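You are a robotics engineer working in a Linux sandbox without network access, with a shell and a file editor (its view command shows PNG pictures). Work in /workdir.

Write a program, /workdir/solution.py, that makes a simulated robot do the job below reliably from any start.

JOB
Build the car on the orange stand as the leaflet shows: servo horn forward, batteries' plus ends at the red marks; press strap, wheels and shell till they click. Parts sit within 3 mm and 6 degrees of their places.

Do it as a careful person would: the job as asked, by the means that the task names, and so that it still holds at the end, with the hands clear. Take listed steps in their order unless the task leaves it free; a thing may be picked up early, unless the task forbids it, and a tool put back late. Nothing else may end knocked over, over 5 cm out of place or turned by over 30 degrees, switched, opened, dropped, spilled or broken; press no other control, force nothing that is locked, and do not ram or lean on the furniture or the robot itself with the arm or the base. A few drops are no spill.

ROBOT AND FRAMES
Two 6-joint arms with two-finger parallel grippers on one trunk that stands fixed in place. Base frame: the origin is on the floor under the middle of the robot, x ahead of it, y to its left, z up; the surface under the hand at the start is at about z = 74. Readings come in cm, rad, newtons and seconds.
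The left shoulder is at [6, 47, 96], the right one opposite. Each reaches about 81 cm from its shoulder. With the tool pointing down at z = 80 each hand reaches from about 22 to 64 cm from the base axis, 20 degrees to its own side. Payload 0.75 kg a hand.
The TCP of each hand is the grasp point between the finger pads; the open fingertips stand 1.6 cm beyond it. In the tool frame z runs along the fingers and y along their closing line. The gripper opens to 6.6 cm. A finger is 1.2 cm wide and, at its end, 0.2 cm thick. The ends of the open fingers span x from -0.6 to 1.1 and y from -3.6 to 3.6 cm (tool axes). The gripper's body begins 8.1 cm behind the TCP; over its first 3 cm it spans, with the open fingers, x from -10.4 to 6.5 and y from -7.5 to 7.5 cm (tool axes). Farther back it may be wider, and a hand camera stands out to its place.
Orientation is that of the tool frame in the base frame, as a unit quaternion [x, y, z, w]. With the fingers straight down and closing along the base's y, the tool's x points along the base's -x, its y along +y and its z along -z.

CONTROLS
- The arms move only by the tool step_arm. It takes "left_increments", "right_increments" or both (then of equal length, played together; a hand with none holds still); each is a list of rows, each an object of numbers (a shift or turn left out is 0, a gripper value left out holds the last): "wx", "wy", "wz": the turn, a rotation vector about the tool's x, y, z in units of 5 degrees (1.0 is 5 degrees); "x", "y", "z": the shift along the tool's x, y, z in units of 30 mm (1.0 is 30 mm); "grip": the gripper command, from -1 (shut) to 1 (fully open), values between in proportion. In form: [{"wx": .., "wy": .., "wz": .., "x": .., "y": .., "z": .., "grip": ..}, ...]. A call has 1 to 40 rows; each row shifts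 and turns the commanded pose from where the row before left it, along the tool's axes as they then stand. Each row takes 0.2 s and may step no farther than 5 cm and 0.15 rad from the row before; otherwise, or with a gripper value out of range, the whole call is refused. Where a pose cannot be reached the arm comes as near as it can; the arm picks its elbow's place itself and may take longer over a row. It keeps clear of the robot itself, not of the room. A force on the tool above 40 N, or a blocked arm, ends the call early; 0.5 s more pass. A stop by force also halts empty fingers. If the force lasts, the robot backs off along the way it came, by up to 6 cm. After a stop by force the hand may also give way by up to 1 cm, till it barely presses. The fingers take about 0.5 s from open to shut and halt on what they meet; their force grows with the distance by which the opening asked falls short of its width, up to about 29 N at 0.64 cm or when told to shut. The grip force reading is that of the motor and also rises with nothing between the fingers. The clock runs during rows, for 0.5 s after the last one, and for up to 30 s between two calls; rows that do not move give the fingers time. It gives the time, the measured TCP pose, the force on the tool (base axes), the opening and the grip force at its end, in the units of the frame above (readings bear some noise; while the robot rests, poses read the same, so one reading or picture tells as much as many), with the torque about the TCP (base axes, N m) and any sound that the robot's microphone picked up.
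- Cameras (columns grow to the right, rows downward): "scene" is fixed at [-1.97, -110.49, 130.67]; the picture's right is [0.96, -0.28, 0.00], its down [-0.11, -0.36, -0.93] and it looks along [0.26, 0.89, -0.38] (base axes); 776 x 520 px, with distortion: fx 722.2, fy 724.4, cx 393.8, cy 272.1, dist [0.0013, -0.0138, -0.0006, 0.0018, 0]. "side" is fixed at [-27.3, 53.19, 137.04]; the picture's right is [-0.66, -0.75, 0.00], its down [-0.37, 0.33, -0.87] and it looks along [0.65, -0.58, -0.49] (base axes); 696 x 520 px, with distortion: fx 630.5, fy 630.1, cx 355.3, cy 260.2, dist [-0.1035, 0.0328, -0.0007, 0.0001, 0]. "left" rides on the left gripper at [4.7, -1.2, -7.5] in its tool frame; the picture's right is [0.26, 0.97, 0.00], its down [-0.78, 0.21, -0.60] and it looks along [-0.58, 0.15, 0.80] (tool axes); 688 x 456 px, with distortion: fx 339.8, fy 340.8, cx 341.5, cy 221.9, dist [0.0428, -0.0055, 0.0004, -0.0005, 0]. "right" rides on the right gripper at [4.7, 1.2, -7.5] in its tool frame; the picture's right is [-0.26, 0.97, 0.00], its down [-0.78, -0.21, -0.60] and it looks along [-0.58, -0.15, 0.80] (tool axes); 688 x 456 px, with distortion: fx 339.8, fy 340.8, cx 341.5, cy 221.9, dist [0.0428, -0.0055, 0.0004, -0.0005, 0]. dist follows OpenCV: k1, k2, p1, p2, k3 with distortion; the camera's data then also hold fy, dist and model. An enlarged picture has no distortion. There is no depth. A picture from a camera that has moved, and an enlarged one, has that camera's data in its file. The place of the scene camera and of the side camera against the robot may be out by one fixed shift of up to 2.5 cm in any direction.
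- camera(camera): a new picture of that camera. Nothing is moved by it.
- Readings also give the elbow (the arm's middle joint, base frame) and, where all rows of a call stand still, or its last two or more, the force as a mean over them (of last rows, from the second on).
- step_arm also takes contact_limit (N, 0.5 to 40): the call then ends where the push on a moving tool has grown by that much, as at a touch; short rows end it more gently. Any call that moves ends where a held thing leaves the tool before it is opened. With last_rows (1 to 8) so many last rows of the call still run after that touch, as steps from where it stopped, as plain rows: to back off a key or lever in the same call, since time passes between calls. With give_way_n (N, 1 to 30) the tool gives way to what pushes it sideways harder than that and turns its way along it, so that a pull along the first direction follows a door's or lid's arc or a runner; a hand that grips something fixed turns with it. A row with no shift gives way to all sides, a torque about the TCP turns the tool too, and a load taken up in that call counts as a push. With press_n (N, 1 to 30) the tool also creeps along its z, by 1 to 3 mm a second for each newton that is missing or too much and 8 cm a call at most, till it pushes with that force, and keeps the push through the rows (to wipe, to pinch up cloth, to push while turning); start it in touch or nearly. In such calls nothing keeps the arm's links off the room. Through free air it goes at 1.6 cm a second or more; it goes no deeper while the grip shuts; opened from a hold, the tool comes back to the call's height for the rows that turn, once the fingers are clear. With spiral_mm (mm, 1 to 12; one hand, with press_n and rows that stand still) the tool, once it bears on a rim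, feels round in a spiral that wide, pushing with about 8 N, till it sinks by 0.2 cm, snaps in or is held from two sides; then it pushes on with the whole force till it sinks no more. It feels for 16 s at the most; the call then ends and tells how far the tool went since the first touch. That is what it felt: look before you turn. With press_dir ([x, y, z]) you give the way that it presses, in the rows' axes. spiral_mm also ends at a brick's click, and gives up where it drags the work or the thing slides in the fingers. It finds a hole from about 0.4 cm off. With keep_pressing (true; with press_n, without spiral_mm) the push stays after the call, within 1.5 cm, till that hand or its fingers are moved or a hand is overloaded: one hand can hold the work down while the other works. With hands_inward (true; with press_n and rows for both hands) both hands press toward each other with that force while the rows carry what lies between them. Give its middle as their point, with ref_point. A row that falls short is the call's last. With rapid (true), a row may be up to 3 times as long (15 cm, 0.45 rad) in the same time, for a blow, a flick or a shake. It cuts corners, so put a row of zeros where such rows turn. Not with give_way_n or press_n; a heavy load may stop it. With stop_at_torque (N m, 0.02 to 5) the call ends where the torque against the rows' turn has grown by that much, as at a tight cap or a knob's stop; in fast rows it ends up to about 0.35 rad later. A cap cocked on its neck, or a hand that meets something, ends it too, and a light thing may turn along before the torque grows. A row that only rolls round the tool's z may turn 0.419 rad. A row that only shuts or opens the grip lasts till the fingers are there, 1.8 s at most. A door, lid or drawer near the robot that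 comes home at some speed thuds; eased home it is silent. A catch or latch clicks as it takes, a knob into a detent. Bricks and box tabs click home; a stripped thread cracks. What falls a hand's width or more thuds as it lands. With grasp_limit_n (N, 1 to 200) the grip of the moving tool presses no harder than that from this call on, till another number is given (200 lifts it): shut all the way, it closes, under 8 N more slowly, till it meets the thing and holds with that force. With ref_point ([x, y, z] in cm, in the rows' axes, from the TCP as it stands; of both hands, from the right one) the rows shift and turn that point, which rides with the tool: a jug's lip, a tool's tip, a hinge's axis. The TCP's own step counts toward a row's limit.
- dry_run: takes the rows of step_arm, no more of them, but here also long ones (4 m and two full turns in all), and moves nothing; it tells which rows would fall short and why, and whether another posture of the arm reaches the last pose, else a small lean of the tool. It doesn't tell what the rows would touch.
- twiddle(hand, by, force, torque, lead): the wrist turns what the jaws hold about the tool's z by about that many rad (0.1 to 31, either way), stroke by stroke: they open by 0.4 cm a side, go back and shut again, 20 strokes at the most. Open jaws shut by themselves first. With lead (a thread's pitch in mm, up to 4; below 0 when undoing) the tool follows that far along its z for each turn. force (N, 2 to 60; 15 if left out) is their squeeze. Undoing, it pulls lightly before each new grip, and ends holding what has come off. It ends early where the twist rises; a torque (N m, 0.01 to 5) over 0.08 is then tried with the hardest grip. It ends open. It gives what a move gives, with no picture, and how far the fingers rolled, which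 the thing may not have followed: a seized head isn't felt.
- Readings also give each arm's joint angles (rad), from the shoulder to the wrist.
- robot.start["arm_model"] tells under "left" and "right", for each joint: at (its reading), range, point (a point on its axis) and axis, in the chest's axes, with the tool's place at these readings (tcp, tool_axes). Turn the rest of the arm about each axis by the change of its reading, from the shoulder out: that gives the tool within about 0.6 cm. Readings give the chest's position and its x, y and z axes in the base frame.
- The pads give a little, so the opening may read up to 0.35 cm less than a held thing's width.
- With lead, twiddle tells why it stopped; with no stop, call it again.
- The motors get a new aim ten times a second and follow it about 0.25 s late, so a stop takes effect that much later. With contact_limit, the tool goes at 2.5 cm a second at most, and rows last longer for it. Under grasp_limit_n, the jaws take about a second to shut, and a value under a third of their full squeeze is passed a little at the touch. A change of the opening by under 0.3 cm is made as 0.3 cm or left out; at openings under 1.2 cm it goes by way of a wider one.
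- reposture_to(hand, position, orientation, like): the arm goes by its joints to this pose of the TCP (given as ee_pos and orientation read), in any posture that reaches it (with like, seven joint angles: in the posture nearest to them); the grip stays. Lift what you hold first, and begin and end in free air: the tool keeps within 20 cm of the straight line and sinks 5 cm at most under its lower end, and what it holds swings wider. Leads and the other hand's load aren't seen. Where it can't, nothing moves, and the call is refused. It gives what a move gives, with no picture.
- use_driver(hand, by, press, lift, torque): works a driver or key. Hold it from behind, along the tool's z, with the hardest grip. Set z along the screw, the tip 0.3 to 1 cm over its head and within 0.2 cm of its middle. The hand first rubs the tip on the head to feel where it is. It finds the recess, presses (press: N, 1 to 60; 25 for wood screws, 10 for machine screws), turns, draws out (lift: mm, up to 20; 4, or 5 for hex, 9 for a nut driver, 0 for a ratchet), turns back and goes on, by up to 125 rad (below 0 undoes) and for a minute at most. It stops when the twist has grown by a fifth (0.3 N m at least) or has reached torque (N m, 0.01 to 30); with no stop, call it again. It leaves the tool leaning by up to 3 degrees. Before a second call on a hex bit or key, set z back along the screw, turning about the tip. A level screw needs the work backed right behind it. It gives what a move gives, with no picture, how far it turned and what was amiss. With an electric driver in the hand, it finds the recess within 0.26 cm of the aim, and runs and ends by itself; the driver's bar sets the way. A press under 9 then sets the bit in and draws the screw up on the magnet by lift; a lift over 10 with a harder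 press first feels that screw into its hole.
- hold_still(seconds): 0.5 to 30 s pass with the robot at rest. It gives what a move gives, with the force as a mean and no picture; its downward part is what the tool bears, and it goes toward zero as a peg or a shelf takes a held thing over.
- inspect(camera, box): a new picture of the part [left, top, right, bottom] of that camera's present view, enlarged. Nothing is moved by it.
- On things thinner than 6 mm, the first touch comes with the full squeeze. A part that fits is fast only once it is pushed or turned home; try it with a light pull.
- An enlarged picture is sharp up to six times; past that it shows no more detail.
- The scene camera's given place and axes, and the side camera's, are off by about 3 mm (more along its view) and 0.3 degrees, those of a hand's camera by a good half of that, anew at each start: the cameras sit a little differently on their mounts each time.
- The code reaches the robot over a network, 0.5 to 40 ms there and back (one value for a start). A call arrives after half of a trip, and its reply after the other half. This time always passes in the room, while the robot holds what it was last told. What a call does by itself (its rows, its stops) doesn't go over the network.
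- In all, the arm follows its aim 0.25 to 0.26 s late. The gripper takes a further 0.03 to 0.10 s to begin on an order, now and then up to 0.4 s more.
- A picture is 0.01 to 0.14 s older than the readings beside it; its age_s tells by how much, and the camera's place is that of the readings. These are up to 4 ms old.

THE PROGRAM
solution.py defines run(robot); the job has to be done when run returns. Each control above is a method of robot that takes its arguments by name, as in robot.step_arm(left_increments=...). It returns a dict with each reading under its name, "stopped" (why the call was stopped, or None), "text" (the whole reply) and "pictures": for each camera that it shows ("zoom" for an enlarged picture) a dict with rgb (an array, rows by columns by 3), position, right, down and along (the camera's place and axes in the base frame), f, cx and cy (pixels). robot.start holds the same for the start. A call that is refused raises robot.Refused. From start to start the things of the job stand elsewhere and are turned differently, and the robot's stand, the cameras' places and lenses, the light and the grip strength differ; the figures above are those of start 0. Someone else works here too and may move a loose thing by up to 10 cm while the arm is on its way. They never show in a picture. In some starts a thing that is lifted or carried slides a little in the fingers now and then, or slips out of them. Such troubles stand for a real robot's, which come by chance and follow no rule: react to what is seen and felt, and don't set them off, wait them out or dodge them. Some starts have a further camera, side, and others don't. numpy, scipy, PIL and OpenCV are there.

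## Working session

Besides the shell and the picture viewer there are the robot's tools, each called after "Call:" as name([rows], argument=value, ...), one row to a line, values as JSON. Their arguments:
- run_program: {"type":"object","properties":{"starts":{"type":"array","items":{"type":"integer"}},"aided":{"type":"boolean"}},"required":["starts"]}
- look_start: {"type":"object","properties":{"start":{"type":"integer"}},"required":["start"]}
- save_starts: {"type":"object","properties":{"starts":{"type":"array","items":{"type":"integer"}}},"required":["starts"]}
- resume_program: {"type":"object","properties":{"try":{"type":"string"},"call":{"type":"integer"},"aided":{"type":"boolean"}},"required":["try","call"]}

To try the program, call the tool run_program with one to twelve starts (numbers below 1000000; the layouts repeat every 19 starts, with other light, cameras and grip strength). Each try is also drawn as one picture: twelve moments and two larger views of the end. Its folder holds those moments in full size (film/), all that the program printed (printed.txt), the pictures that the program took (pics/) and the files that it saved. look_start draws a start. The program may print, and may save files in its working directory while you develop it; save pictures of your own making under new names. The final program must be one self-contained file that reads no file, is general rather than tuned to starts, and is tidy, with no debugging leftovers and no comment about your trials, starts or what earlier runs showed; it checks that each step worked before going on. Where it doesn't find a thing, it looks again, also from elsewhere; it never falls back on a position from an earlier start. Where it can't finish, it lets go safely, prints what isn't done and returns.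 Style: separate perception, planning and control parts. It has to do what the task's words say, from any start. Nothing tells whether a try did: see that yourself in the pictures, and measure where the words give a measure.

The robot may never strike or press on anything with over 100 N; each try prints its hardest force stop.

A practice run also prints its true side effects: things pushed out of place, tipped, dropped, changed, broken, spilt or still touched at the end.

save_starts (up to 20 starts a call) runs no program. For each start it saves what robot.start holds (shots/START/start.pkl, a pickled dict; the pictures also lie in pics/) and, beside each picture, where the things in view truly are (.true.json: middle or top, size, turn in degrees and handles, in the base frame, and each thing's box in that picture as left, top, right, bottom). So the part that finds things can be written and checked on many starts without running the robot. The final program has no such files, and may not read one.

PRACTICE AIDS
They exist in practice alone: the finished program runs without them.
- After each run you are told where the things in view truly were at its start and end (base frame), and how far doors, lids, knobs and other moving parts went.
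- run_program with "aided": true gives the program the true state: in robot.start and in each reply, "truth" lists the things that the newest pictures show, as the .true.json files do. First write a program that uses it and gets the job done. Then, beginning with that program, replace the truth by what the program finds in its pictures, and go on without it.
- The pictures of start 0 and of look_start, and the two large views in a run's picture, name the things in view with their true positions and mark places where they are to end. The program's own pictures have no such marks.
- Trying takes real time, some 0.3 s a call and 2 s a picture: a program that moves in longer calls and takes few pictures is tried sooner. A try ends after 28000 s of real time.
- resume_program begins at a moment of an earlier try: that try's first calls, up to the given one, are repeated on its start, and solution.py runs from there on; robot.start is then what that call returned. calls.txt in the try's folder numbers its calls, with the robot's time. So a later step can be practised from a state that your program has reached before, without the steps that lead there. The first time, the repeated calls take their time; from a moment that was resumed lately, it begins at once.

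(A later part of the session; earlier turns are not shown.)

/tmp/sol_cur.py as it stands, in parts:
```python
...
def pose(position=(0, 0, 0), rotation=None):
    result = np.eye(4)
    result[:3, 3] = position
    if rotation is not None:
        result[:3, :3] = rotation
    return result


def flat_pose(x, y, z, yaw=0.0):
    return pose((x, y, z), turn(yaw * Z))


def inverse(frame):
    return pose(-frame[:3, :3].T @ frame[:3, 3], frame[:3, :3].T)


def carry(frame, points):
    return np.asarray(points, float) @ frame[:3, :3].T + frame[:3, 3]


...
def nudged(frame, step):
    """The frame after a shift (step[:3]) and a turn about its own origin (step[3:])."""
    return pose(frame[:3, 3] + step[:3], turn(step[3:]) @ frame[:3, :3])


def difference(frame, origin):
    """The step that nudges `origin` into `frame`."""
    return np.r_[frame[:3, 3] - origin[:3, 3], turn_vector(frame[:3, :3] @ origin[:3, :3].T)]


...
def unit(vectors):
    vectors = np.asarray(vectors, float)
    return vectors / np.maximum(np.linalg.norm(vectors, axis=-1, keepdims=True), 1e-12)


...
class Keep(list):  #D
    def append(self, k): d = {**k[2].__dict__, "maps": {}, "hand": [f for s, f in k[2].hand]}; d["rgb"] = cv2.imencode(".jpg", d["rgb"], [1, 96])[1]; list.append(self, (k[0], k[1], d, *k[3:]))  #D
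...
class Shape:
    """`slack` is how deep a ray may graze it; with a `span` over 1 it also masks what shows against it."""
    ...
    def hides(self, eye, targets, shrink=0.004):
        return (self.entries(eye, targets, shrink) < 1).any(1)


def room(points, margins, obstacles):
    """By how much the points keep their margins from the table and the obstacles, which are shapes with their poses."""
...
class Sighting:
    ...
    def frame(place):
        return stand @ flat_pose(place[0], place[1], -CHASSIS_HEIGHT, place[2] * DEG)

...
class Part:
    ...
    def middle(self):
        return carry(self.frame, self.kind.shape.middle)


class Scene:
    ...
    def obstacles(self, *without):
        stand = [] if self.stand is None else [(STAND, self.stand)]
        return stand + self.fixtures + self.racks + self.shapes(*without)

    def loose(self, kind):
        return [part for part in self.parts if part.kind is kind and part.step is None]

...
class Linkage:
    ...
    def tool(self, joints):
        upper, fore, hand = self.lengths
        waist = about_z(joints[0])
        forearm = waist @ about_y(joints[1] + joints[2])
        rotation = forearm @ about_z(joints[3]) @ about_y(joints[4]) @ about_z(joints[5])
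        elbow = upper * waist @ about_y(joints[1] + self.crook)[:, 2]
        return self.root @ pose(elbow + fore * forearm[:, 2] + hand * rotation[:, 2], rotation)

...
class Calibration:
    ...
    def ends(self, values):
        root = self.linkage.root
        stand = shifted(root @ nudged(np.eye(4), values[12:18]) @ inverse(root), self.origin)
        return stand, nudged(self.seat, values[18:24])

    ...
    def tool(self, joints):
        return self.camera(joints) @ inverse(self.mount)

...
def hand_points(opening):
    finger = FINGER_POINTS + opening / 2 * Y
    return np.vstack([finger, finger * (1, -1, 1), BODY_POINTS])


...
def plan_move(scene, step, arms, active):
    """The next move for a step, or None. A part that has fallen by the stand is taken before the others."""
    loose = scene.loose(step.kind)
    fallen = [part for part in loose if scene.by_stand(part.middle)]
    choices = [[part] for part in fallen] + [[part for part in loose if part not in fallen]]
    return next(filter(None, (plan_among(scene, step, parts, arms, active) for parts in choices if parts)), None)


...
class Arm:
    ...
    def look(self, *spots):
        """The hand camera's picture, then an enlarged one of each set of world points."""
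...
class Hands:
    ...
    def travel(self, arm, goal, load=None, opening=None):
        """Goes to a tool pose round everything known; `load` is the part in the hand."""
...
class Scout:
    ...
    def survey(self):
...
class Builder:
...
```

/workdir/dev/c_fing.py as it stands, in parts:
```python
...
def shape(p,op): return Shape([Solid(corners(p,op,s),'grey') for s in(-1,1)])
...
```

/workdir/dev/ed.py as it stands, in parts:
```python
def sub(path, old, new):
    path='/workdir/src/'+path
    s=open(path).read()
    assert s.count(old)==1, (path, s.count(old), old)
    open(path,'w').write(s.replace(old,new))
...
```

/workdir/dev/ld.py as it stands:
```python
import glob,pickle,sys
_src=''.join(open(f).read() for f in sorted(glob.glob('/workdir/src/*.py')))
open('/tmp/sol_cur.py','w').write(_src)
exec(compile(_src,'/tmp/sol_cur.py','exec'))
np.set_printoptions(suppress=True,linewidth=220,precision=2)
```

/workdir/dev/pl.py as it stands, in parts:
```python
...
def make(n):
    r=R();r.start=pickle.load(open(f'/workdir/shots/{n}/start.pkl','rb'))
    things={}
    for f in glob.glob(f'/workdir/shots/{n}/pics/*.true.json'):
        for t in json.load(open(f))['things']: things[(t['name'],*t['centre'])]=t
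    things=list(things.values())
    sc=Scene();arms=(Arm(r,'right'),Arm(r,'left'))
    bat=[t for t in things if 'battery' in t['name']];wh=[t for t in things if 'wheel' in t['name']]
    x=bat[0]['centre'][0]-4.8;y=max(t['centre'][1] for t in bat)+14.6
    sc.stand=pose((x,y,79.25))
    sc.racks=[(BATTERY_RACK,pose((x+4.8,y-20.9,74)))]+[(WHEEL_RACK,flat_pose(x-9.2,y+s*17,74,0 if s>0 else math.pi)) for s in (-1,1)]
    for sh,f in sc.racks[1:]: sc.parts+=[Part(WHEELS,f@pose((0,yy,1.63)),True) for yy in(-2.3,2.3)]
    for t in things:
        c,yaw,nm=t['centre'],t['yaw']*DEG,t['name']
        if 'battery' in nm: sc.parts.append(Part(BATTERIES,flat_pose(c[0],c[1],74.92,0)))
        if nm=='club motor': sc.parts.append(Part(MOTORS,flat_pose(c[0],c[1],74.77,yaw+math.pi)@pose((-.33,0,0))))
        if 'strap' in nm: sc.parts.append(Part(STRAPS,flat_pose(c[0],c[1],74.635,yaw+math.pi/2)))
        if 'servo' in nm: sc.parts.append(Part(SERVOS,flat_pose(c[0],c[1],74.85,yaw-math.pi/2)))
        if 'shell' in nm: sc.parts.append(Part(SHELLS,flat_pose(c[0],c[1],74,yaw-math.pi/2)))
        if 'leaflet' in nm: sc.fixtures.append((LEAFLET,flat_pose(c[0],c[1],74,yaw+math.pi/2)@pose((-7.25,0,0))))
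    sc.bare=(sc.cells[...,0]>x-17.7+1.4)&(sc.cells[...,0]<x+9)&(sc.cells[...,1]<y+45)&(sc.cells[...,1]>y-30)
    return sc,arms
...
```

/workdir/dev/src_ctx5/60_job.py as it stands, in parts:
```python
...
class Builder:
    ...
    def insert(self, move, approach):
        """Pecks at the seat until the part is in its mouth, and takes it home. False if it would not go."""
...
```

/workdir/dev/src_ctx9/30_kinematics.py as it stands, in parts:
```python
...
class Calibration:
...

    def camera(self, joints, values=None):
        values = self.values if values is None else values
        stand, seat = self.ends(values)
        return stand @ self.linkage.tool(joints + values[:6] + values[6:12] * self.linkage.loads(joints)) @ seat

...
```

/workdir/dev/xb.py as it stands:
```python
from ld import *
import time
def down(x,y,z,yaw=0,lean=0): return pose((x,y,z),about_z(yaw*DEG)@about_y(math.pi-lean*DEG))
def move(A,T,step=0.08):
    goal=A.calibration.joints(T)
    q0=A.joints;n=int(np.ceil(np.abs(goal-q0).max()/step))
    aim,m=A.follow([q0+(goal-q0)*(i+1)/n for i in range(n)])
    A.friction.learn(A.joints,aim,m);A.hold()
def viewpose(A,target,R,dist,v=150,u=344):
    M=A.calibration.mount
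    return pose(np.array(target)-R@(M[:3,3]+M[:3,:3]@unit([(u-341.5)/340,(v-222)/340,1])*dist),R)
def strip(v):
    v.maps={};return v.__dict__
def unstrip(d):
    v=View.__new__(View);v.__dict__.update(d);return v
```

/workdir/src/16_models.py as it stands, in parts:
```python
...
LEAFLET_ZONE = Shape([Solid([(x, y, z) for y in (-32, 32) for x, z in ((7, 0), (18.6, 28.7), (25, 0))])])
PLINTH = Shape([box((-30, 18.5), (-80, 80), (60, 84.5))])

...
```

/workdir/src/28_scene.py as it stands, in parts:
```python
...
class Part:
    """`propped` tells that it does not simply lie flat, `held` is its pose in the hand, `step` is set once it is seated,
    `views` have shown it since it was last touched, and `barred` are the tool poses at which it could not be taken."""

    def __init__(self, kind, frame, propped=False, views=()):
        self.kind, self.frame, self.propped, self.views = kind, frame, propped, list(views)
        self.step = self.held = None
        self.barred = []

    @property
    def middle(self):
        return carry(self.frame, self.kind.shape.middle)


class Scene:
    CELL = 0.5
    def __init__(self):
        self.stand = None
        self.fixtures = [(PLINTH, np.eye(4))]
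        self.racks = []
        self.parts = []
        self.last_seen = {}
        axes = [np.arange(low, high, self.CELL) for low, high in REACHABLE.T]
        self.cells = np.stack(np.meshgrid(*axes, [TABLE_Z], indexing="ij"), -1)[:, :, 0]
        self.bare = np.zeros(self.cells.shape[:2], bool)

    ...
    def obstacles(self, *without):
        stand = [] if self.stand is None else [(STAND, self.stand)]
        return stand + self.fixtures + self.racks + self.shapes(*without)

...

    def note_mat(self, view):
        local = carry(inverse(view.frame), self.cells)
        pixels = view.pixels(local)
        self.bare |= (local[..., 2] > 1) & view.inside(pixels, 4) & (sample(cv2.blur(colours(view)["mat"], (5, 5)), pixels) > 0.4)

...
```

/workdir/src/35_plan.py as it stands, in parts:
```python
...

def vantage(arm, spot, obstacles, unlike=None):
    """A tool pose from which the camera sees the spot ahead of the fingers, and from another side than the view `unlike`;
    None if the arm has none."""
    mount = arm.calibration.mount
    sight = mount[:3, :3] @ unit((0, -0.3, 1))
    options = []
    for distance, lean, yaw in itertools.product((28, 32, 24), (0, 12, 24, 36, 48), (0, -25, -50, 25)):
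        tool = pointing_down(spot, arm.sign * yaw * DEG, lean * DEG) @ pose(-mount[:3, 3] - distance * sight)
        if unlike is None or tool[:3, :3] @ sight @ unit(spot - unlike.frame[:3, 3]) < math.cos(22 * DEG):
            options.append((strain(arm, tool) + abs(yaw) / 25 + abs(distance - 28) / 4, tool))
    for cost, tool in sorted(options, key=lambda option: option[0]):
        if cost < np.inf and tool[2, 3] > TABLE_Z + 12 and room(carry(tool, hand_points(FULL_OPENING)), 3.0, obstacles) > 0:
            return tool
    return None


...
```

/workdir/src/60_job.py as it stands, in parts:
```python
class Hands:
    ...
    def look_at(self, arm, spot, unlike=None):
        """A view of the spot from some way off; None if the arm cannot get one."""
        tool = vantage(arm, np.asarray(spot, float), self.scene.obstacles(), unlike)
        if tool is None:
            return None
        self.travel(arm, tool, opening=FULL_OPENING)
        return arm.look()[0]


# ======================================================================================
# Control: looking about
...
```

```bash
cd /workdir; cat > dev/x8.py <<'EOF'
from xb import *
import ld,x1
def run(robot):
    def build(self):
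        self.scout.survey()
        s=self.scene.stand[:3,3]
        print('stand',s[:2])
        for a in self.hands.arms:
            c=a.calibration;print(a.side,len(c.sightings),'edge',carry(c.ends(c.values)[0],(17.7,a.sign*15,83.5))-(17.7,a.sign*15,83.5),'sd',np.sqrt(np.diag(c.covariance)[12:15]))
    ld.Builder.build=build;ld.Builder.withdraw=lambda s:None;ld.Scene.undone=lambda s:[]
    x1.run(robot)
EOF
cat > solution.py <<'EOF'
import sys; sys.path.insert(0,'/workdir/dev')
from x8 import run
EOF
```

```text
(no output)
```

Call:
run_program(starts=[102,4,9,6], aided=true)

```text
start 102: the program ran to its end; ended at 80 s after 52 calls; force stops 0; side effects: none; picture: runs/040_start102/film.png
truly, at the start (base frame, cm): club motor middle [23.9, -11.8, 74.8], turned -146.0 degrees; steering servo middle [29.4, 5.4, 74.9], turned -39.0 degrees; race battery middle [43.5, -14.6, 74.9], turned 90.0 degrees; race battery middle [43.5, -18.8, 74.9], turned 90.0 degrees; race battery middle [43.5, -23.0, 74.9], turned 90.0 degrees; race battery middle [43.5, -27.2, 74.9], turned 90.0 degrees; motor strap middle [36.5, 10.8, 74.6], turned 52.0 degrees; race wheel middle [29.5, -14.7, 75.6], turned 0.0 degrees; race wheel middle [29.5, -19.3, 75.6], turned 0.0 degrees; race wheel middle [29.5, 19.3, 75.6], turned 180.0 degrees; race wheel middle [29.5, 14.7, 75.6], turned 180.0 degrees; blue body shell middle [52.3, 32.9, 75.9], turned -12.0 degrees; model car leaflet middle [56.0, 0.5, 88.3], turned -91.0 degrees
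truly, at the end (base frame, cm): club motor middle [23.9, -11.8, 74.8], turned -146.0 degrees; steering servo middle [29.4, 5.4, 74.9], turned -39.0 degrees; race battery middle [43.5, -14.6, 74.9], turned 90.0 degrees; race battery middle [43.5, -18.8, 74.9], turned 90.0 degrees; race battery middle [43.5, -23.0, 74.9], turned 90.0 degrees; race battery middle [43.5, -27.2, 74.9], turned 90.0 degrees; motor strap middle [36.5, 10.8, 74.6], turned 52.0 degrees; race wheel middle [29.5, -14.7, 75.6], turned 0.0 degrees; race wheel middle [29.5, -19.3, 75.6], turned 0.0 degrees; race wheel middle [29.5, 19.3, 75.6], turned 180.0 degrees; race wheel middle [29.5, 14.7, 75.6], turned 180.0 degrees; blue body shell middle [52.3, 32.9, 75.9], turned -12.0 degrees; model car leaflet middle [56.0, 0.5, 88.3], turned -91.0 degrees
stand [37.2  1. ]
right 6 edge [-1.78  1.21 -0.27] sd [0.16 0.2  0.16]
left 8 edge [-2.2   0.76 -0.68] sd [0.1  0.11 0.17]
The car is built.
time 62 sim 79.7 moves 0 setbacks 0 MB 232

start 4: the program ran to its end; ended at 67 s after 46 calls; force stops 0; side effects: none; picture: runs/040_start4/film.png
truly, at the start (base frame, cm): club motor middle [27.8, 23.4, 74.8], turned -47.0 degrees; steering servo middle [39.9, 9.2, 74.9], turned -14.0 degrees; race battery middle [43.5, -19.6, 74.9], turned 90.0 degrees; race battery middle [43.5, -23.8, 74.9], turned 90.0 degrees; race battery middle [43.5, -28.0, 74.9], turned 90.0 degrees; race battery middle [43.5, -32.2, 74.9], turned 90.0 degrees; motor strap middle [26.9, -1.1, 74.6], turned -51.0 degrees; race wheel middle [29.5, -19.7, 75.6], turned 0.0 degrees; race wheel middle [29.5, -24.3, 75.6], turned 0.0 degrees; race wheel middle [29.5, 14.3, 75.6], turned -180.0 degrees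; race wheel middle [29.5, 9.7, 75.6], turned -180.0 degrees; blue body shell middle [46.4, 27.0, 75.9], turned 107.0 degrees; model car leaflet middle [55.8, -5.7, 88.3], turned -91.0 degrees
truly, at the end (base frame, cm): club motor middle [27.8, 23.4, 74.8], turned -47.0 degrees; steering servo middle [39.9, 9.2, 74.9], turned -14.0 degrees; race battery middle [43.5, -19.6, 74.9], turned 90.0 degrees; race battery middle [43.5, -23.8, 74.9], turned 90.0 degrees; race battery middle [43.5, -28.0, 74.9], turned 90.0 degrees; race battery middle [43.5, -32.2, 74.9], turned 90.0 degrees; motor strap middle [26.9, -1.1, 74.6], turned -51.0 degrees; race wheel middle [29.5, -19.7, 75.6], turned 0.0 degrees; race wheel middle [29.5, -24.3, 75.6], turned 0.0 degrees; race wheel middle [29.5, 14.3, 75.6], turned -180.0 degrees; race wheel middle [29.5, 9.7, 75.6], turned -180.0 degrees; blue body shell middle [46.4, 27.0, 75.9], turned 107.0 degrees; model car leaflet middle [55.8, -5.7, 88.3], turned -91.0 degrees
stand [41.18 -4.98]
right 6 edge [ 1.    0.46 -0.41] sd [0.19 0.2  0.18]
left 6 edge [ 1.77 -0.01 -0.4 ] sd [0.19 0.2  0.16]
The car is built.
time 50 sim 67.3 moves 0 setbacks 0 MB 237

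start 9: the program ran to its end; ended at 77 s after 51 calls; force stops 0; side effects: none; picture: runs/040_start9/film.png
truly, at the start (base frame, cm): club motor middle [43.8, 10.7, 74.8], turned -172.0 degrees; steering servo middle [37.7, 12.0, 74.9], turned 126.0 degrees; race battery middle [43.5, -14.6, 74.9], turned 90.0 degrees; race battery middle [43.5, -18.8, 74.9], turned 90.0 degrees; race battery middle [43.5, -23.0, 74.9], turned 90.0 degrees; race battery middle [43.5, -27.2, 74.9], turned 90.0 degrees; motor strap middle [51.1, 22.4, 74.6], turned 95.0 degrees; race wheel middle [29.5, -14.7, 75.6], turned 0.0 degrees; race wheel middle [29.5, -19.3, 75.6], turned 0.0 degrees; race wheel middle [29.5, 19.3, 75.6], turned -180.0 degrees; race wheel middle [29.5, 14.7, 75.6], turned -180.0 degrees; blue body shell middle [39.6, 30.5, 75.9], turned -150.0 degrees; model car leaflet middle [56.2, -2.2, 88.3], turned -91.0 degrees
truly, at the end (base frame, cm): club motor middle [43.8, 10.7, 74.8], turned -172.0 degrees; steering servo middle [37.7, 12.0, 74.9], turned 126.0 degrees; race battery middle [43.5, -14.6, 74.9], turned 90.0 degrees; race battery middle [43.5, -18.8, 74.9], turned 90.0 degrees; race battery middle [43.5, -23.0, 74.9], turned 90.0 degrees; race battery middle [43.5, -27.2, 74.9], turned 90.0 degrees; motor strap middle [51.1, 22.4, 74.6], turned 95.0 degrees; race wheel middle [29.5, -14.7, 75.6], turned 0.0 degrees; race wheel middle [29.5, -19.3, 75.6], turned 0.0 degrees; race wheel middle [29.5, 19.3, 75.6], turned -180.0 degrees; race wheel middle [29.5, 14.7, 75.6], turned -180.0 degrees; blue body shell middle [39.6, 30.5, 75.9], turned -150.0 degrees; model car leaflet middle [56.2, -2.2, 88.3], turned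 -91.0 degrees
stand [37.18  0.99]
right 6 edge [-1.59  1.16 -0.33] sd [0.16 0.2  0.16]
left 9 edge [-2.3   0.73 -0.32] sd [0.1  0.11 0.16]
The car is built.
time 54 sim 76.9 moves 0 setbacks 0 MB 242

start 6: the program ran to its end; ended at 79 s after 52 calls; force stops 0; side effects: none; picture: runs/040_start6/film.png
truly, at the start (base frame, cm): club motor middle [29.3, -9.3, 74.8], turned 150.0 degrees; steering servo middle [36.9, -4.7, 74.9], turned -153.0 degrees; race battery middle [43.5, -29.6, 74.9], turned 90.0 degrees; race battery middle [43.5, -33.8, 74.9], turned 90.0 degrees; race battery middle [43.5, -38.0, 74.9], turned 90.0 degrees; race battery middle [43.5, -42.2, 74.9], turned 90.0 degrees; motor strap middle [45.0, -23.0, 74.6], turned -62.0 degrees; race wheel middle [29.5, -29.7, 75.6], turned 0.0 degrees; race wheel middle [29.5, -34.3, 75.6], turned 0.0 degrees; race wheel middle [29.5, 4.3, 75.6], turned 180.0 degrees; race wheel middle [29.5, -0.3, 75.6], turned 180.0 degrees; blue body shell middle [37.2, 14.9, 75.9], turned -127.0 degrees; model car leaflet middle [55.8, -8.6, 88.3], turned -90.0 degrees
truly, at the end (base frame, cm): club motor middle [29.3, -9.3, 74.8], turned 150.0 degrees; steering servo middle [36.9, -4.7, 74.9], turned -153.0 degrees; race battery middle [43.5, -29.6, 74.9], turned 90.0 degrees; race battery middle [43.5, -33.8, 74.9], turned 90.0 degrees; race battery middle [43.5, -38.0, 74.9], turned 90.0 degrees; race battery middle [43.5, -42.2, 74.9], turned 90.0 degrees; motor strap middle [45.0, -23.0, 74.6], turned -62.0 degrees; race wheel middle [29.5, -29.7, 75.6], turned 0.0 degrees; race wheel middle [29.5, -34.3, 75.6], turned 0.0 degrees; race wheel middle [29.5, 4.3, 75.6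], turned 180.0 degrees; race wheel middle [29.5, -0.3, 75.6], turned 180.0 degrees; blue body shell middle [37.2, 14.9, 75.9], turned -127.0 degrees; model car leaflet middle [55.8, -8.6, 88.3], turned -90.0 degrees
stand [ 39.19 -17.01]
right 10 edge [-0.2  -1.79 -0.28] sd [0.08 0.06 0.15]
left 3 edge [-0.55 -2.16 -0.26] sd [0.29 0.18 0.25]
The car is built.
time 58 sim 79.0 moves 0 setbacks 0 MB 254
```

```bash
cd /workdir; cat > dev/e.py <<'EOF'
from ed import *
sub('16_models','PLINTH = Shape([box((-30, 18.5), (-80, 80), (60, 84.5))])','\n# The arms stand on a plinth, given in the base frame.\nPLINTH = Shape([box((-30, 18.4), (-80, 80), (60, 83.9))])')
sub('30_kinematics','''    def camera(self, joints, values=None):''','''    @property
    def base(self):
        """The robot's base frame in the world."""
        return self.ends(self.values)[0]

    def camera(self, joints, values=None):''')
sub('28_scene','''        self.stand = None
        self.fixtures = [(PLINTH, np.eye(4))]
''','''        self.base, self.stand = np.eye(4), None
        self.fixtures = []
''')
sub('28_scene','return stand + self.fixtures + self.racks','return stand + [(PLINTH, self.base)] + self.fixtures + self.racks')
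sub('28_scene','''    def note_mat(self, view):''','''    def note_base(self, first, second):
        """The robot's base lies midway between where its two arms make it out to be."""
        self.base = nudged(first, difference(second, first) / 2)

    def note_mat(self, view):''')
sub('60_job','''        self.travel(arm, tool, opening=FULL_OPENING)
        return arm.look()[0]
''','''        self.travel(arm, tool, opening=FULL_OPENING)
        view = arm.look()[0]
        self.scene.note_base(self.right.calibration.base, self.left.calibration.base)
        return view
''')
sub('35_plan','''    for cost, tool in sorted(options, key=lambda option: option[0]):
        if cost < np.inf and tool[2, 3] > TABLE_Z + 12 and room(carry(tool, hand_points(FULL_OPENING)), 3.0, obstacles) > 0:
            return tool
    return None
''','''    usable = [(cost + 6 * blocked((tool @ mount)[:3, 3], spot + Z, obstacles), tool) for cost, tool in options
              if cost < np.inf and tool[2, 3] > TABLE_Z + 12 and room(carry(tool, hand_points(FULL_OPENING)), 3.0, obstacles) > 0]
    return min(usable, key=lambda option: option[0])[1] if usable else None
''')
sub('35_plan','''def vantage(arm''','''def blocked(eye, spot, obstacles):
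    """Whether something stands between the eye and the spot's near surroundings."""
    end = spot + 3 * unit(eye - spot)
    return any(shape.hides(carry(inverse(frame), eye), carry(inverse(frame), [end]))[0] for shape, frame in obstacles)


def vantage(arm''')
EOF
cat dev/ed.py; dev/r e.py; cat dev/pl2.py; cat dev/rt.py
```

```text
def sub(path, old, new):
    path='/workdir/src/'+path
    s=open(path).read()
    assert s.count(old)==1, (path, s.count(old), old)
    open(path,'w').write(s.replace(old,new))
def cut(path, start, end, new):
    path='/workdir/src/'+path
    s=open(path).read()
    assert s.count(start)==1, (path, s.count(start), start)
    a=s.index(start);b=s.index(end,a+1) if end else len(s)
    open(path,'w').write(s[:a]+new+s[b:])
from pl import *
import ld
K,B0=float(sys.argv[1]),float(sys.argv[2])
def strain(arm, tool):
    joints = arm.calibration.joints(tool) if lean_cost(tool) < np.inf else None
    if joints is None: return np.inf
    low, high = arm.linkage.limits.T
    bend = joints[2] - arm.linkage.crook
    if (joints < low + 0.08).any() or (joints > high - 0.08).any() or bend < 0.3 or joints[4] < 0.25: return np.inf
    return lean_cost(tool) + K * max(0.0, B0 - bend) ** 2 + 0.1 * abs(joints[5])
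ld.strain=strain
for n in map(int,sys.argv[3:]):
    sc,arms=make(n);out=[];t0=time.time();active=arms[0]
    for step in STEPS:
        for k in range(4):
            m=plan_move(sc,step,arms,active)
            if m is None: out.append(step.title+' NONE');break
            active=m.arm
            def bl(f):
                T=f@m.grip.frame;return '%.1f/%d'%(m.arm.calibration.joints(T)[2]-m.arm.linkage.crook,math.acos(min(1,-T[2,2]))/DEG)
            out.append('%s%s%s %s>%s'%(step.kind.name[:3]+(str(m.grip.frame[1:3,3].round(2))if step.kind is WHEELS else ''),m.arm.side[0].upper(),'' if m.step else '~',bl(m.source),bl(m.target)))
            if m.step: m.part.step,m.part.frame=step,sc.stand@step.seat;break
            m.part.frame=m.landing;m.part.propped=False
    print(n,' | '.join(out),'t%.0f'%(time.time()-t0),flush=True)
"""offline: can tipped parts be planned to their seats?"""
from pl import *
def sim(n,kind,rest,xy,yaw):
    sc,arms=make(n);step=[s for s in STEPS if s.kind is kind][0]
    for s in STEPS[:STEPS.index(step)]:
        p=sc.loose(s.kind)[0];p.step=s;p.frame=sc.stand@s.seat
    part=sc.loose(kind)[0]
    sc.parts=[p for p in sc.parts if p.kind is not kind or p is part or p.step]
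    part.propped=False;part.frame=flat_pose(sc.stand[0,3]+xy[0],sc.stand[1,3]+xy[1],74,yaw*DEG)@rest
    sc.parts=[p for p in sc.parts if p is part or p.step or np.linalg.norm(p.middle-part.middle)>p.kind.shape.radius+2.5]
    out=[];active=arms[0];t0=time.time()
    for k in range(5):
        m=plan_move(sc,step,arms,active)
        if m is None: out.append('NONE');break
        active=m.arm
        out.append('%s%s%.1f'%(m.arm.side[0].upper(),'' if m.step else '~%d'%(kind.tilt(m.target)/DEG),m.cost))
        if m.step: break
        part.frame=m.landing
    return ' '.join(out)+' t%.0f'%(time.time()-t0)
if __name__=='__main__':
    rng=np.random.default_rng(1)
    for kind in KINDS:
        if kind.name not in sys.argv[1]: continue
        for r,rest in enumerate(kind.rests[1:]):
            for n in map(int,sys.argv[2:]):
                xy=(rng.uniform(-5,3),rng.uniform(7.5,12));yaw=rng.uniform(0,360)
                print(kind.name,r+1,n,np.round(xy),int(yaw),sim(n,kind,rest,xy,yaw),flush=True)Traceback (most recent call last):
  File "/workdir/dev/e.py", line 2, in <module>
    sub('16_models','PLINTH = Shape([box((-30, 18.5), (-80, 80), (60, 84.5))])','\n# The arms stand on a plinth, given in the base frame.\nPLINTH = Shape([box((-30, 18.4), (-80, 80), (60, 83.9))])')
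    ~~~^^^^^^^^^^^^^^^^^^^^^^^^^^^^^^^^^^^^^^^^^^^^^^^^^^^^^^^^^^^^^^^^^^^^^^^^^^^^^^^^^^^^^^^^^^^^^^^^^^^^^^^^^^^^^^^^^^^^^^^^^^^^^^^^^^^^^^^^^^^^^^^^^^^^^^^^^^^^^^^^^^^^^^^^^^^^^^^^^^^^^^^^^^^^^^^
  File "/workdir/dev/ed.py", line 3, in sub
    s=open(path).read()
      ~~~~^^^^^^
FileNotFoundError: [Errno 2] No such file or directory: '/workdir/src/16_models'
```

```bash
cd /workdir; sed -i "s|path='/workdir/src/'+path|path='/workdir/src/'+path+('' if path.endswith('.py') else '.py')|" dev/ed.py; dev/r e.py; cat > dev/rp.py <<'EOF'
"""offline: upright parts at random places"""
from pl import *
def sim(n,kind,rng,region):
    sc,arms=make(n);sc.base=pose((-0.7,0,-0.35));step=[s for s in STEPS if s.kind is kind][0]
    for s in STEPS[:STEPS.index(step)]:
        p=sc.loose(s.kind)[0];p.step=s;p.frame=sc.stand@s.seat
    part=sc.loose(kind)[0];S=sc.stand[:3,3]
    while True:
        x=rng.uniform(S[0]-16,S[0]-12) if region=='near' else rng.uniform(S[0]-16,S[0]+16);y=rng.uniform(S[1]-30,S[1]+45);yaw=rng.uniform(0,360)
        part.frame=flat_pose(x,y,74,yaw*DEG)@kind.rests[0];c=carry(part.frame,kind.shape.corners)
        if c[:,0].min()>S[0]-17.2 and room(c+0.01*Z,0,[])>-1 and room(c*(1,1,0)+75*Z,0.9,sc.obstacles(part))>-0.01 and room(c*(1,1,0)+(74.2)*Z,0.19,[(s,f) for s,f in sc.obstacles(part)])>0 and min(np.linalg.norm(part.middle[:2]-(6,s*47)) for s in(-1,1))<62: break
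    out=[];active=arms[0];t0=time.time()
    for k in range(5):
        m=plan_move(sc,step,arms,active)
        if m is None: out.append('NONE');break
        active=m.arm
        out.append('%s%s%.1f'%(m.arm.side[0].upper(),'' if m.step else '~',m.cost))
        if m.step: break
        part.frame=m.landing
    return '%s %d (%.1f %.1f %d) rel(%.1f %.1f) '%(kind.name,n,x,y,yaw,x-S[0],y-S[1])+' '.join(out)+' t%.0f'%(time.time()-t0)
if __name__=='__main__':
    rng=np.random.default_rng(int(sys.argv[3]))
    for i in range(int(sys.argv[2])):
        print(sim(int(rng.choice([0,3,6,7,9] if sys.argv[1]=='near' else range(19))),(MOTORS,STRAPS,SERVOS,SHELLS)[i%4],rng,sys.argv[1]),flush=True)
EOF
(T=280 dev/r rp.py near 48 1 > /tmp/a.txt &  T=280 dev/r rp.py all 80 2 > /tmp/b.txt; wait); cat /tmp/a.txt; grep -c . /tmp/b.txt; grep "NONE\|~.*~" /tmp/b.txt
```

```text
motor 6 (23.9 -13.3 297) rel(-14.8 1.7) R5.2 t2
strap 6 (24.3 -3.8 9) rel(-14.4 11.2) R0.2 t0
servo 9 (24.9 -5.3 283) rel(-13.8 -5.3) R0.9 t0
shell 7 (26.6 42.1 260) rel(-12.1 42.1) L2.4 t0
motor 3 (23.8 -28.0 349) rel(-14.9 -18.0) R0.5 t0
strap 6 (24.8 -36.3 224) rel(-13.9 -21.3) R1.2 t0
servo 6 (25.2 23.8 14) rel(-13.5 38.8) L~3.1 R0.8 t1
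shell 7 (25.8 29.3 273) rel(-12.9 29.3) L2.5 t0
motor 7 (23.0 6.6 76) rel(-15.7 6.6) L~8.1 L2.1 t2
strap 6 (23.2 -7.0 282) rel(-15.5 8.0) R~4.8 R0.1 t4
servo 9 (25.8 9.4 53) rel(-12.9 9.4) L1.5 t0
shell 3 (26.4 24.2 79) rel(-12.3 34.2) L~2.8 R0.7 t2
motor 3 (24.0 -12.9 199) rel(-14.7 -2.9) R1.4 t0
strap 0 (26.4 -34.8 58) rel(-12.3 -29.8) R0.6 t1
servo 6 (24.3 -23.4 346) rel(-14.4 -8.4) R0.3 t0
shell 7 (26.6 -2.4 90) rel(-12.1 -2.4) R2.0 t0
motor 0 (24.4 25.5 84) rel(-14.3 30.5) L~6.1 R0.9 t1
strap 0 (26.1 18.4 72) rel(-12.6 23.4) L~4.2 R1.0 t4
servo 9 (26.0 40.0 58) rel(-12.7 40.0) L1.5 t0
shell 7 (25.5 36.4 272) rel(-13.2 36.4) L2.5 t0
motor 9 (24.4 -27.4 65) rel(-14.3 -27.4) R~8.1 R2.1 t2
strap 9 (23.9 -26.9 38) rel(-14.8 -26.9) R3.6 t1
servo 0 (23.7 -13.6 266) rel(-15.0 -8.6) R0.8 t0
shell 6 (25.7 -18.1 272) rel(-13.0 -3.1) R0.2 t0
motor 3 (26.6 27.8 191) rel(-12.1 37.8) L~2.8 R0.7 t2
strap 0 (22.9 10.4 90) rel(-15.8 15.4) L~5.2 R1.0 t4
servo 0 (23.0 -7.1 311) rel(-15.7 -2.1) R0.7 t0
shell 3 (25.8 32.3 88) rel(-12.9 42.3) L~2.8 R0.7 t2
motor 0 (25.3 35.8 303) rel(-13.4 40.8) L~3.4 R0.9 t2
strap 0 (25.0 33.1 328) rel(-13.7 38.1) L~4.6 R1.0 t4
servo 7 (23.2 12.1 218) rel(-15.5 12.1) L1.1 t0
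shell 7 (25.4 -1.1 271) rel(-13.3 -1.1) R1.9 t0
motor 3 (23.1 -37.1 240) rel(-15.6 -27.1) R~6.3 R0.2 t2
strap 0 (25.3 15.3 242) rel(-13.4 20.3) L~4.2 R1.0 t5
servo 9 (26.5 4.5 44) rel(-12.2 4.5) R0.5 t0
shell 6 (26.5 16.4 267) rel(-12.2 31.4) L~3.5 R1.2 t2
motor 0 (23.3 -1.0 219) rel(-15.4 4.0) R2.0 t0
strap 3 (25.6 28.8 344) rel(-13.1 38.8) L~2.8 R0.6 t4
servo 6 (22.9 -16.0 261) rel(-15.8 -1.0) R0.8 t0
shell 7 (26.5 -2.5 278) rel(-12.2 -2.5) R1.9 t0
motor 9 (23.7 11.1 315) rel(-15.0 11.1) L~7.1 L3.3 t2
strap 9 (23.3 -24.3 229) rel(-15.4 -24.3) R3.6 t1
servo 3 (24.8 7.0 296) rel(-13.9 17.0) R0.6 t0
shell 6 (26.3 15.4 92) rel(-12.4 30.4) L~3.5 R0.8 t2
motor 7 (23.9 -12.0 115) rel(-14.8 -12.0) R~8.3 R2.1 t2
strap 6 (26.3 18.1 200) rel(-12.4 33.1) L~2.9 R0.7 t3
servo 6 (24.5 7.4 288) rel(-14.2 22.4) R1.8 t0
shell 6 (25.8 -14.1 91) rel(-12.9 0.9) R0.1 t0
80
```

```bash
cd /workdir; sed -i 's/    sc=Scene();arms=/    sc=Scene();sc.base=pose((-0.7,0,-0.35));arms=/' dev/pl.py; (T=500 dev/r pl.py 0 1 2 3 4 5 6 7 8 9 10 11 12 13 14 15 16 17 18 > /tmp/a.txt &  T=500 dev/r rt.py motor,strap,servo,wheel 0 1 7 > /tmp/b.txt; wait); cat /tmp/a.txt /tmp/b.txt
```

```text
0 motL~3.1 motR0.9 strL~3.6 strR1.0 serR2.0 batR0.6 batR0.6 batR1.3 batR1.2 wheR0.5 wheR0.1 wheL1.4 wheL2.4 sheL~2.7 [26.5 -3.5] sheR0.7 t44
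1 motL~5.3 motR2.7 strL~10.2 strR2.7 serR~6.7 serR0.1 batR2.1 batR3.2 batR1.4 batR2.0 wheR0.6 wheR1.5 wheR2.1 wheR4.9 sheL~13.6 [ 41.5 -10.5] sheR2.2 t51
2 motL~6.9 motR4.6 strL~7.3 strR5.2 serL~3.9 serR1.3 batR1.2 batR2.5 batR2.9 batR7.0 wheR0.6 wheR2.0 wheL3.3 wheL7.5 sheL~10.6 [36.5 -5.5] sheR4.3 t57
3 motR2.5 strL~2.6 strR0.6 serR0.4 batR0.4 batR0.5 batR1.4 batR1.0 wheR0.5 wheR0.1 wheR1.1 wheR1.7 sheL~2.8 [30.5 -1.5] sheR0.7 t39
4 motL~2.9 motR0.9 strR0.5 serL2.9 batR0.9 batR1.3 batR~3.8 batR1.0 batR1.9 wheR0.5 wheR0.1 wheL1.3 wheL2.4 sheL~2.8 [26.5 -1.5] sheR0.7 t53
5 motR5.5 strL~8.3 strR0.6 serR1.1 batR0.4 batR0.6 batR1.3 batR1.1 wheR0.6 wheR0.2 wheR0.7 wheR0.8 sheL~5.3 [41.5  0.5] sheR1.5 t29
6 motR0.3 strR~6.2 strR0.1 serR0.1 batR0.4 batR0.4 batR0.8 batR1.2 wheR0.6 wheR0.1 wheR0.5 wheR0.5 sheL~3.5 [37.  0.] sheR0.8 t26
7 motR~6.5 motR3.3 strL3.0 serL0.4 batR1.1 batR1.3 batR1.4 batR3.2 wheR0.5 wheR0.7 wheL1.0 wheL0.7 sheL1.9 t39
8 motR0.4 strL~3.0 strR1.0 serR0.2 batR0.4 batR0.4 batR1.4 batR1.0 wheR0.6 wheR0.2 wheR1.9 wheR2.8 sheL~3.4 [31.5 -5.5] sheR0.6 t39
9 motL2.7 strL9.6 serL0.4 batR1.2 batR1.7 batR1.4 batR3.2 wheR0.5 wheR0.7 wheL1.0 wheL0.7 sheL1.9 t46
10 motR0.3 strR0.1 serR1.7 batR0.4 batR0.6 batR1.3 batR1.1 wheR0.6 wheR0.2 wheR0.7 wheR0.8 sheL~5.3 [41.5  0. ] sheR1.3 t27
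11 motR2.9 strR0.1 serR1.0 batR0.4 batR0.6 batR1.3 batR1.0 wheR0.6 wheR0.1 wheR0.5 wheR0.5 sheL~3.5 [37.  3.] sheR1.2 t27
strap 1 0 [-1. 12.] 51 L~1911.1 R1.1 t13
strap 1 1 [3. 9.] 152 NONE t0
strap 1 7 [2. 9.] 197 L~1917.0 L2.4 t11
strap 2 0 [-5. 11.] 193 L~1912.6 R1.0 t12
strap 2 1 [-2. 11.] 109 R~11020.0 R~1914.1 R2.1 t48
strap 2 7 [-1.  8.] 145 L~1914.9 L2.4 t12
strap 3 0 [-3.  9.] 270 L~11064.6 L~1911.1 R1.1 t90
strap 3 1 [-3. 10.] 353 R~11024.3 R~1912.6 R2.1 t42
strap 3 7 [ 3. 11.] 194 L~11068.2 L~9015.2 L~1912.3 L2.4 t65
servo 1 0 [-3.  8.] 349 L~9014.3 L~1910.9 R0.8 t21
servo 1 1 [-1.  8.] 224 NONE t0
servo 1 7 [ 1. 10.] 330 L~9014.0 L~1910.8 L0.4 t23
servo 2 0 [-5. 10.] 165 L~1916.3 R1.0 t8
servo 2 1 [-5. 10.] 306 R~10914.4 R~1910.6 R0.1 t31
servo 2 7 [-0.  9.] 302 L~1912.6 L0.4 t7
servo 3 0 [-1. 10.] 271 L~9012.9 L~1910.2 R0.7 t27
servo 3 1 [-4. 11.] 245 R~1914.7 R0.1 t7
servo 3 7 [1. 8.] 288 L~9013.1 L~1910.3 L0.3 t31
servo 4 0 [-3.  8.] 307 L~9012.9 L~1910.3 R0.8 t23
servo 4 1 [ 2. 11.] 169 NONE t0
servo 4 7 [-3.  8.] 232 L~1910.3 L0.4 t9
```

```bash
cd /workdir; sed -n 176,335p runs/039_start135/log.txt | grep -v "settle\|route" | cut -c1-190
```

```text
  grasp 0.84 1.04 from 2.84 [ 0.08  0.04 -0.09]
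!! Interrupted stopped in row 14 (right hand): the held thing left the tool; the commanded pose is now the measured one call 281
 search ['battery'] [ 51.16 -11.79] right True
   see battery [ 48.1  -13.33  74.52] yaw -7 up 1.00  0.78 0.44 1.00
   askew battery [ 48.09 -13.34  74.59] yaw -7 up 0.99  0.83 0.43 1.00 [([53.5, -19.6, 74.9], 90, 90.0), ([47.6, -13.3, 74.5], 90, -98.0), ([47.8, -4.3, 79.8], 90, -90.0), ([47.8, -7.0, 79.8
   askew flat [ 48.11 -13.33  74.52] yaw -7 up 1.00  0.72 0.42 1.00 False
## battery in bay 2 right True from [ 48.09 -13.34  74.59] to [48.44 -5.71 80.28] cost 2.95 call 285
   see battery [ 48.1  -13.36  74.52] yaw -8 up 1.00  0.84 0.49 1.00
  grasp 0.87 1.04 from 2.84 [-0.04  0.02  0.  ]
  hold [ 0.   -0.01  0.01] [-0.02 -0.14  0.6 ] 0.68 0.40 0.79
  stand [-0.05 -0.04 -0.04] 0.10 0.87
  room 0.31 2.06
    heel 3 [ 0.2  -0.09 -0.07]
    heel 5 [ 0.22 -0.06 -0.02]
    laid 0.19 -0.05 -0.00
  stand [-0.02  0.    0.  ] 0.04 0.89
  stand [0.01 0.03 0.  ] 0.05 0.85
  seated battery in bay 2 [-0.01 -0.01  0.04] 0.08 0.86 0.35 1.00 [(-5.7, 79.8, 90), (-4.3, 79.8, 90), (-7.0, 79.8, 90)]
  seated battery in bay 3 [-0.06  0.03 -0.03] 0.09 0.92 0.43 1.00 [(-5.7, 79.8, 90), (-4.3, 79.8, 90), (-7.0, 79.8, 90)]
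  seated battery in bay 1 [-0.    0.02  0.05] 0.07 0.93 0.57 1.00 [(-5.7, 79.8, 90), (-4.3, 79.8, 90), (-7.0, 79.8, 90)]
## battery in bay 4 right True from [ 54.04 -19.58  74.92] to [48.42 -2.97 80.27] cost 7.12 call 318
   see battery [ 54.07 -19.66  74.92] yaw 0 up 1.00  0.98 0.71 1.00
  grasp 0.87 1.04 from 2.84 [ 0.01 -0.01  0.06]
  hold [-0.07 -0.    0.18] [-0.01 -3.69 -1.07] 0.84 0.62 0.99
  stand [-0.02 -0.02  0.01] 0.02 0.91
  room 0.43 5.56
    heel 3 [ 0.08 -0.   -0.2 ]
    heel 5 [ 0.19 -0.02 -0.28]
    laid 0.19 -0.01 -0.30
  hold [ 0.03 -0.   -0.03] [-0.13 -2.63  0.01] 0.88 0.73 0.99
  stand [-0.01 -0.01  0.01] 0.03 0.91
  room 0.41 5.59
    heel 3 [ 0.1  -0.03 -0.13]
    heel 5 [ 0.23 -0.01 -0.26]
    laid 0.22 -0.01 -0.24
    heel 3 [ 0.07 -0.05 -0.23]
    heel 5 [ 0.23 -0.05 -0.32]
    laid 0.22 -0.03 -0.31
  hold [ 0.03  0.   -0.05] [-0.19 -4.06 -0.08] 0.90 0.69 0.99
  stand [ 0.   -0.    0.01] 0.05 0.90
  room 0.37 6.20
    heel 3 [ 0.2   0.02 -0.26]
    heel 5 [ 0.18  0.02 -0.34]
    laid 0.18 0.01 -0.33
  hold [ 0.06  0.01 -0.08] [-0.24 -3.53  0.18] 0.93 0.67 0.99
  stand [-0. -0.  0.] 0.06 0.90
  room 0.32 7.10
    heel 3 [ 0.12 -0.02 -0.05]
    heel 5 [ 0.23 -0.04 -0.17]
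    laid 0.21 -0.03 -0.15
!! Setback the battery does not go in call 412
  hold [ 0.03  0.01 -0.03] [ 0.08 -2.13 -0.42] 0.88 0.53 0.99
## battery in bay 4 right True from [ 54.07 -19.66  74.92] to [48.41 -2.99 80.28] cost 7.11 call 424
   see battery [ 53.94 -19.67  74.92] yaw 0 up 1.00  0.97 0.73 1.00
  grasp 0.87 1.04 from 2.84 [-0.01  0.02 -0.05]
  hold [-0.06 -0.01  0.15] [ 0.01 -4.15 -0.95] 0.82 0.61 0.99
  stand [-0.01 -0.01  0.  ] 0.00 0.92
  room 0.48 5.52
    heel 3 [ 0.09 -0.04 -0.15]
    heel 5 [ 0.25 -0.02 -0.17]
    laid 0.24 -0.02 -0.14
  stand [0.01 0.02 0.01] -0.04 0.94
  stand [ 0.03  0.02 -0.  ] -0.00 0.91
  seated battery in bay 4 [-0.01 -0.05  0.02] 0.06 0.92 0.55 1.00 [(-3.0, 79.8, 90), (-5.7, 79.8, 90), (-4.3, 79.8, 90), (-7.0, 79.8, 90)]
  seated battery in bay 3 [-0.04  0.01  0.  ] 0.08 0.95 0.54 1.00 [(-3.0, 79.8, 90), (-5.7, 79.8, 90), (-4.3, 79.8, 90), (-7.0, 79.8, 90)]
  seated battery in bay 1 [0.   0.03 0.01] 0.06 0.93 0.70 0.97 [(-3.0, 79.8, 90), (-5.7, 79.8, 90), (-4.3, 79.8, 90), (-7.0, 79.8, 90)]
  seated battery in bay 2 [-0.01  0.01  0.03] 0.09 0.91 0.44 0.99 [(-3.0, 79.8, 90), (-5.7, 79.8, 90), (-4.3, 79.8, 90), (-7.0, 79.8, 90)]
## front left wheel right True from [ 39.96 -19.65  75.63] to [44.56 -8.03 80.06] cost 0.57 call 447
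   see wheel [ 39.98 -19.71  75.62] yaw 179 up 1.00  0.98 0.98 1.00
   spokes 1.37 4.75
  grasp 2.39 2.48 from 4.28 [ 0.13 -0.   -0.09]
  hold [-0.03 -0.01  0.06] [0.16 0.55 0.04] 0.96 0.69 0.99
   spokes 0.92 5.04
  stand [-0.    0.06 -0.04] 0.29 0.76
  room 0.25 0.31
    peck [ 0.03 -0.1  -0.01] [array([-0.02, -0.02, -0.  ]), array([0.03, 0.04, 0.01])]
    push [ 0.04 -0.04  0.01] [-0.5, -6.4, -1.5] 
    press 8 [ 0.06 -0.02 -0.  ] [-11.2, -22.7, -3.0] 
    press 11 [ 0.02  0.08 -0.04] [-8.4, -21.3, -0.9] snap
## rear left wheel right True from [ 39.96 -24.25  75.63] to [53.99 -8.   80.05] cost 2.02 call 481
   see wheel [ 40.03 -24.34  75.62] yaw -179 up 1.00  0.91 0.97 1.00
   spokes -0.42 -2.90
  grasp 2.39 2.48 from 4.28 [-0.05  0.06 -0.01]
  hold [-0.04 -0.   -0.02] [-0.08 -0.59  0.12] 0.92 0.71 1.00
   spokes -0.92 -3.34
  stand [ 0.02 -0.02  0.02] -0.17 0.91
  room 0.19 1.79
    peck [ 0.04 -0.17 -0.05] [array([-0.02, -0.04, -0.12]), array([-0.03,  0.05, -0.04])]
    push [ 0.03 -0.13  0.  ] [-17.5, -20.8, -3.1] 
    press 8 [ 0.02 -0.12  0.  ] [-11.4, -18.9, -1.8] 
    press 11 [ 0.03 -0.1  -0.01] [-5.6, -16.0, -1.6] 
    stop stopped in row 4 (right hand): the force on the tool passed its limit at 40 N (the readings are from after the stop); the commanded pose is now the measured one
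    press 14 [ 0.01  0.01 -0.02] [7.1, 5.5, -0.1] snap
## front right wheel left True from [39.97 14.29 75.63] to [44.56 -2.02 80.06] cost 3.20 call 507
   see wheel [39.97 14.34 75.61] yaw 0 up 1.00  0.92 1.00 1.00
   spokes -0.26 -2.27
```

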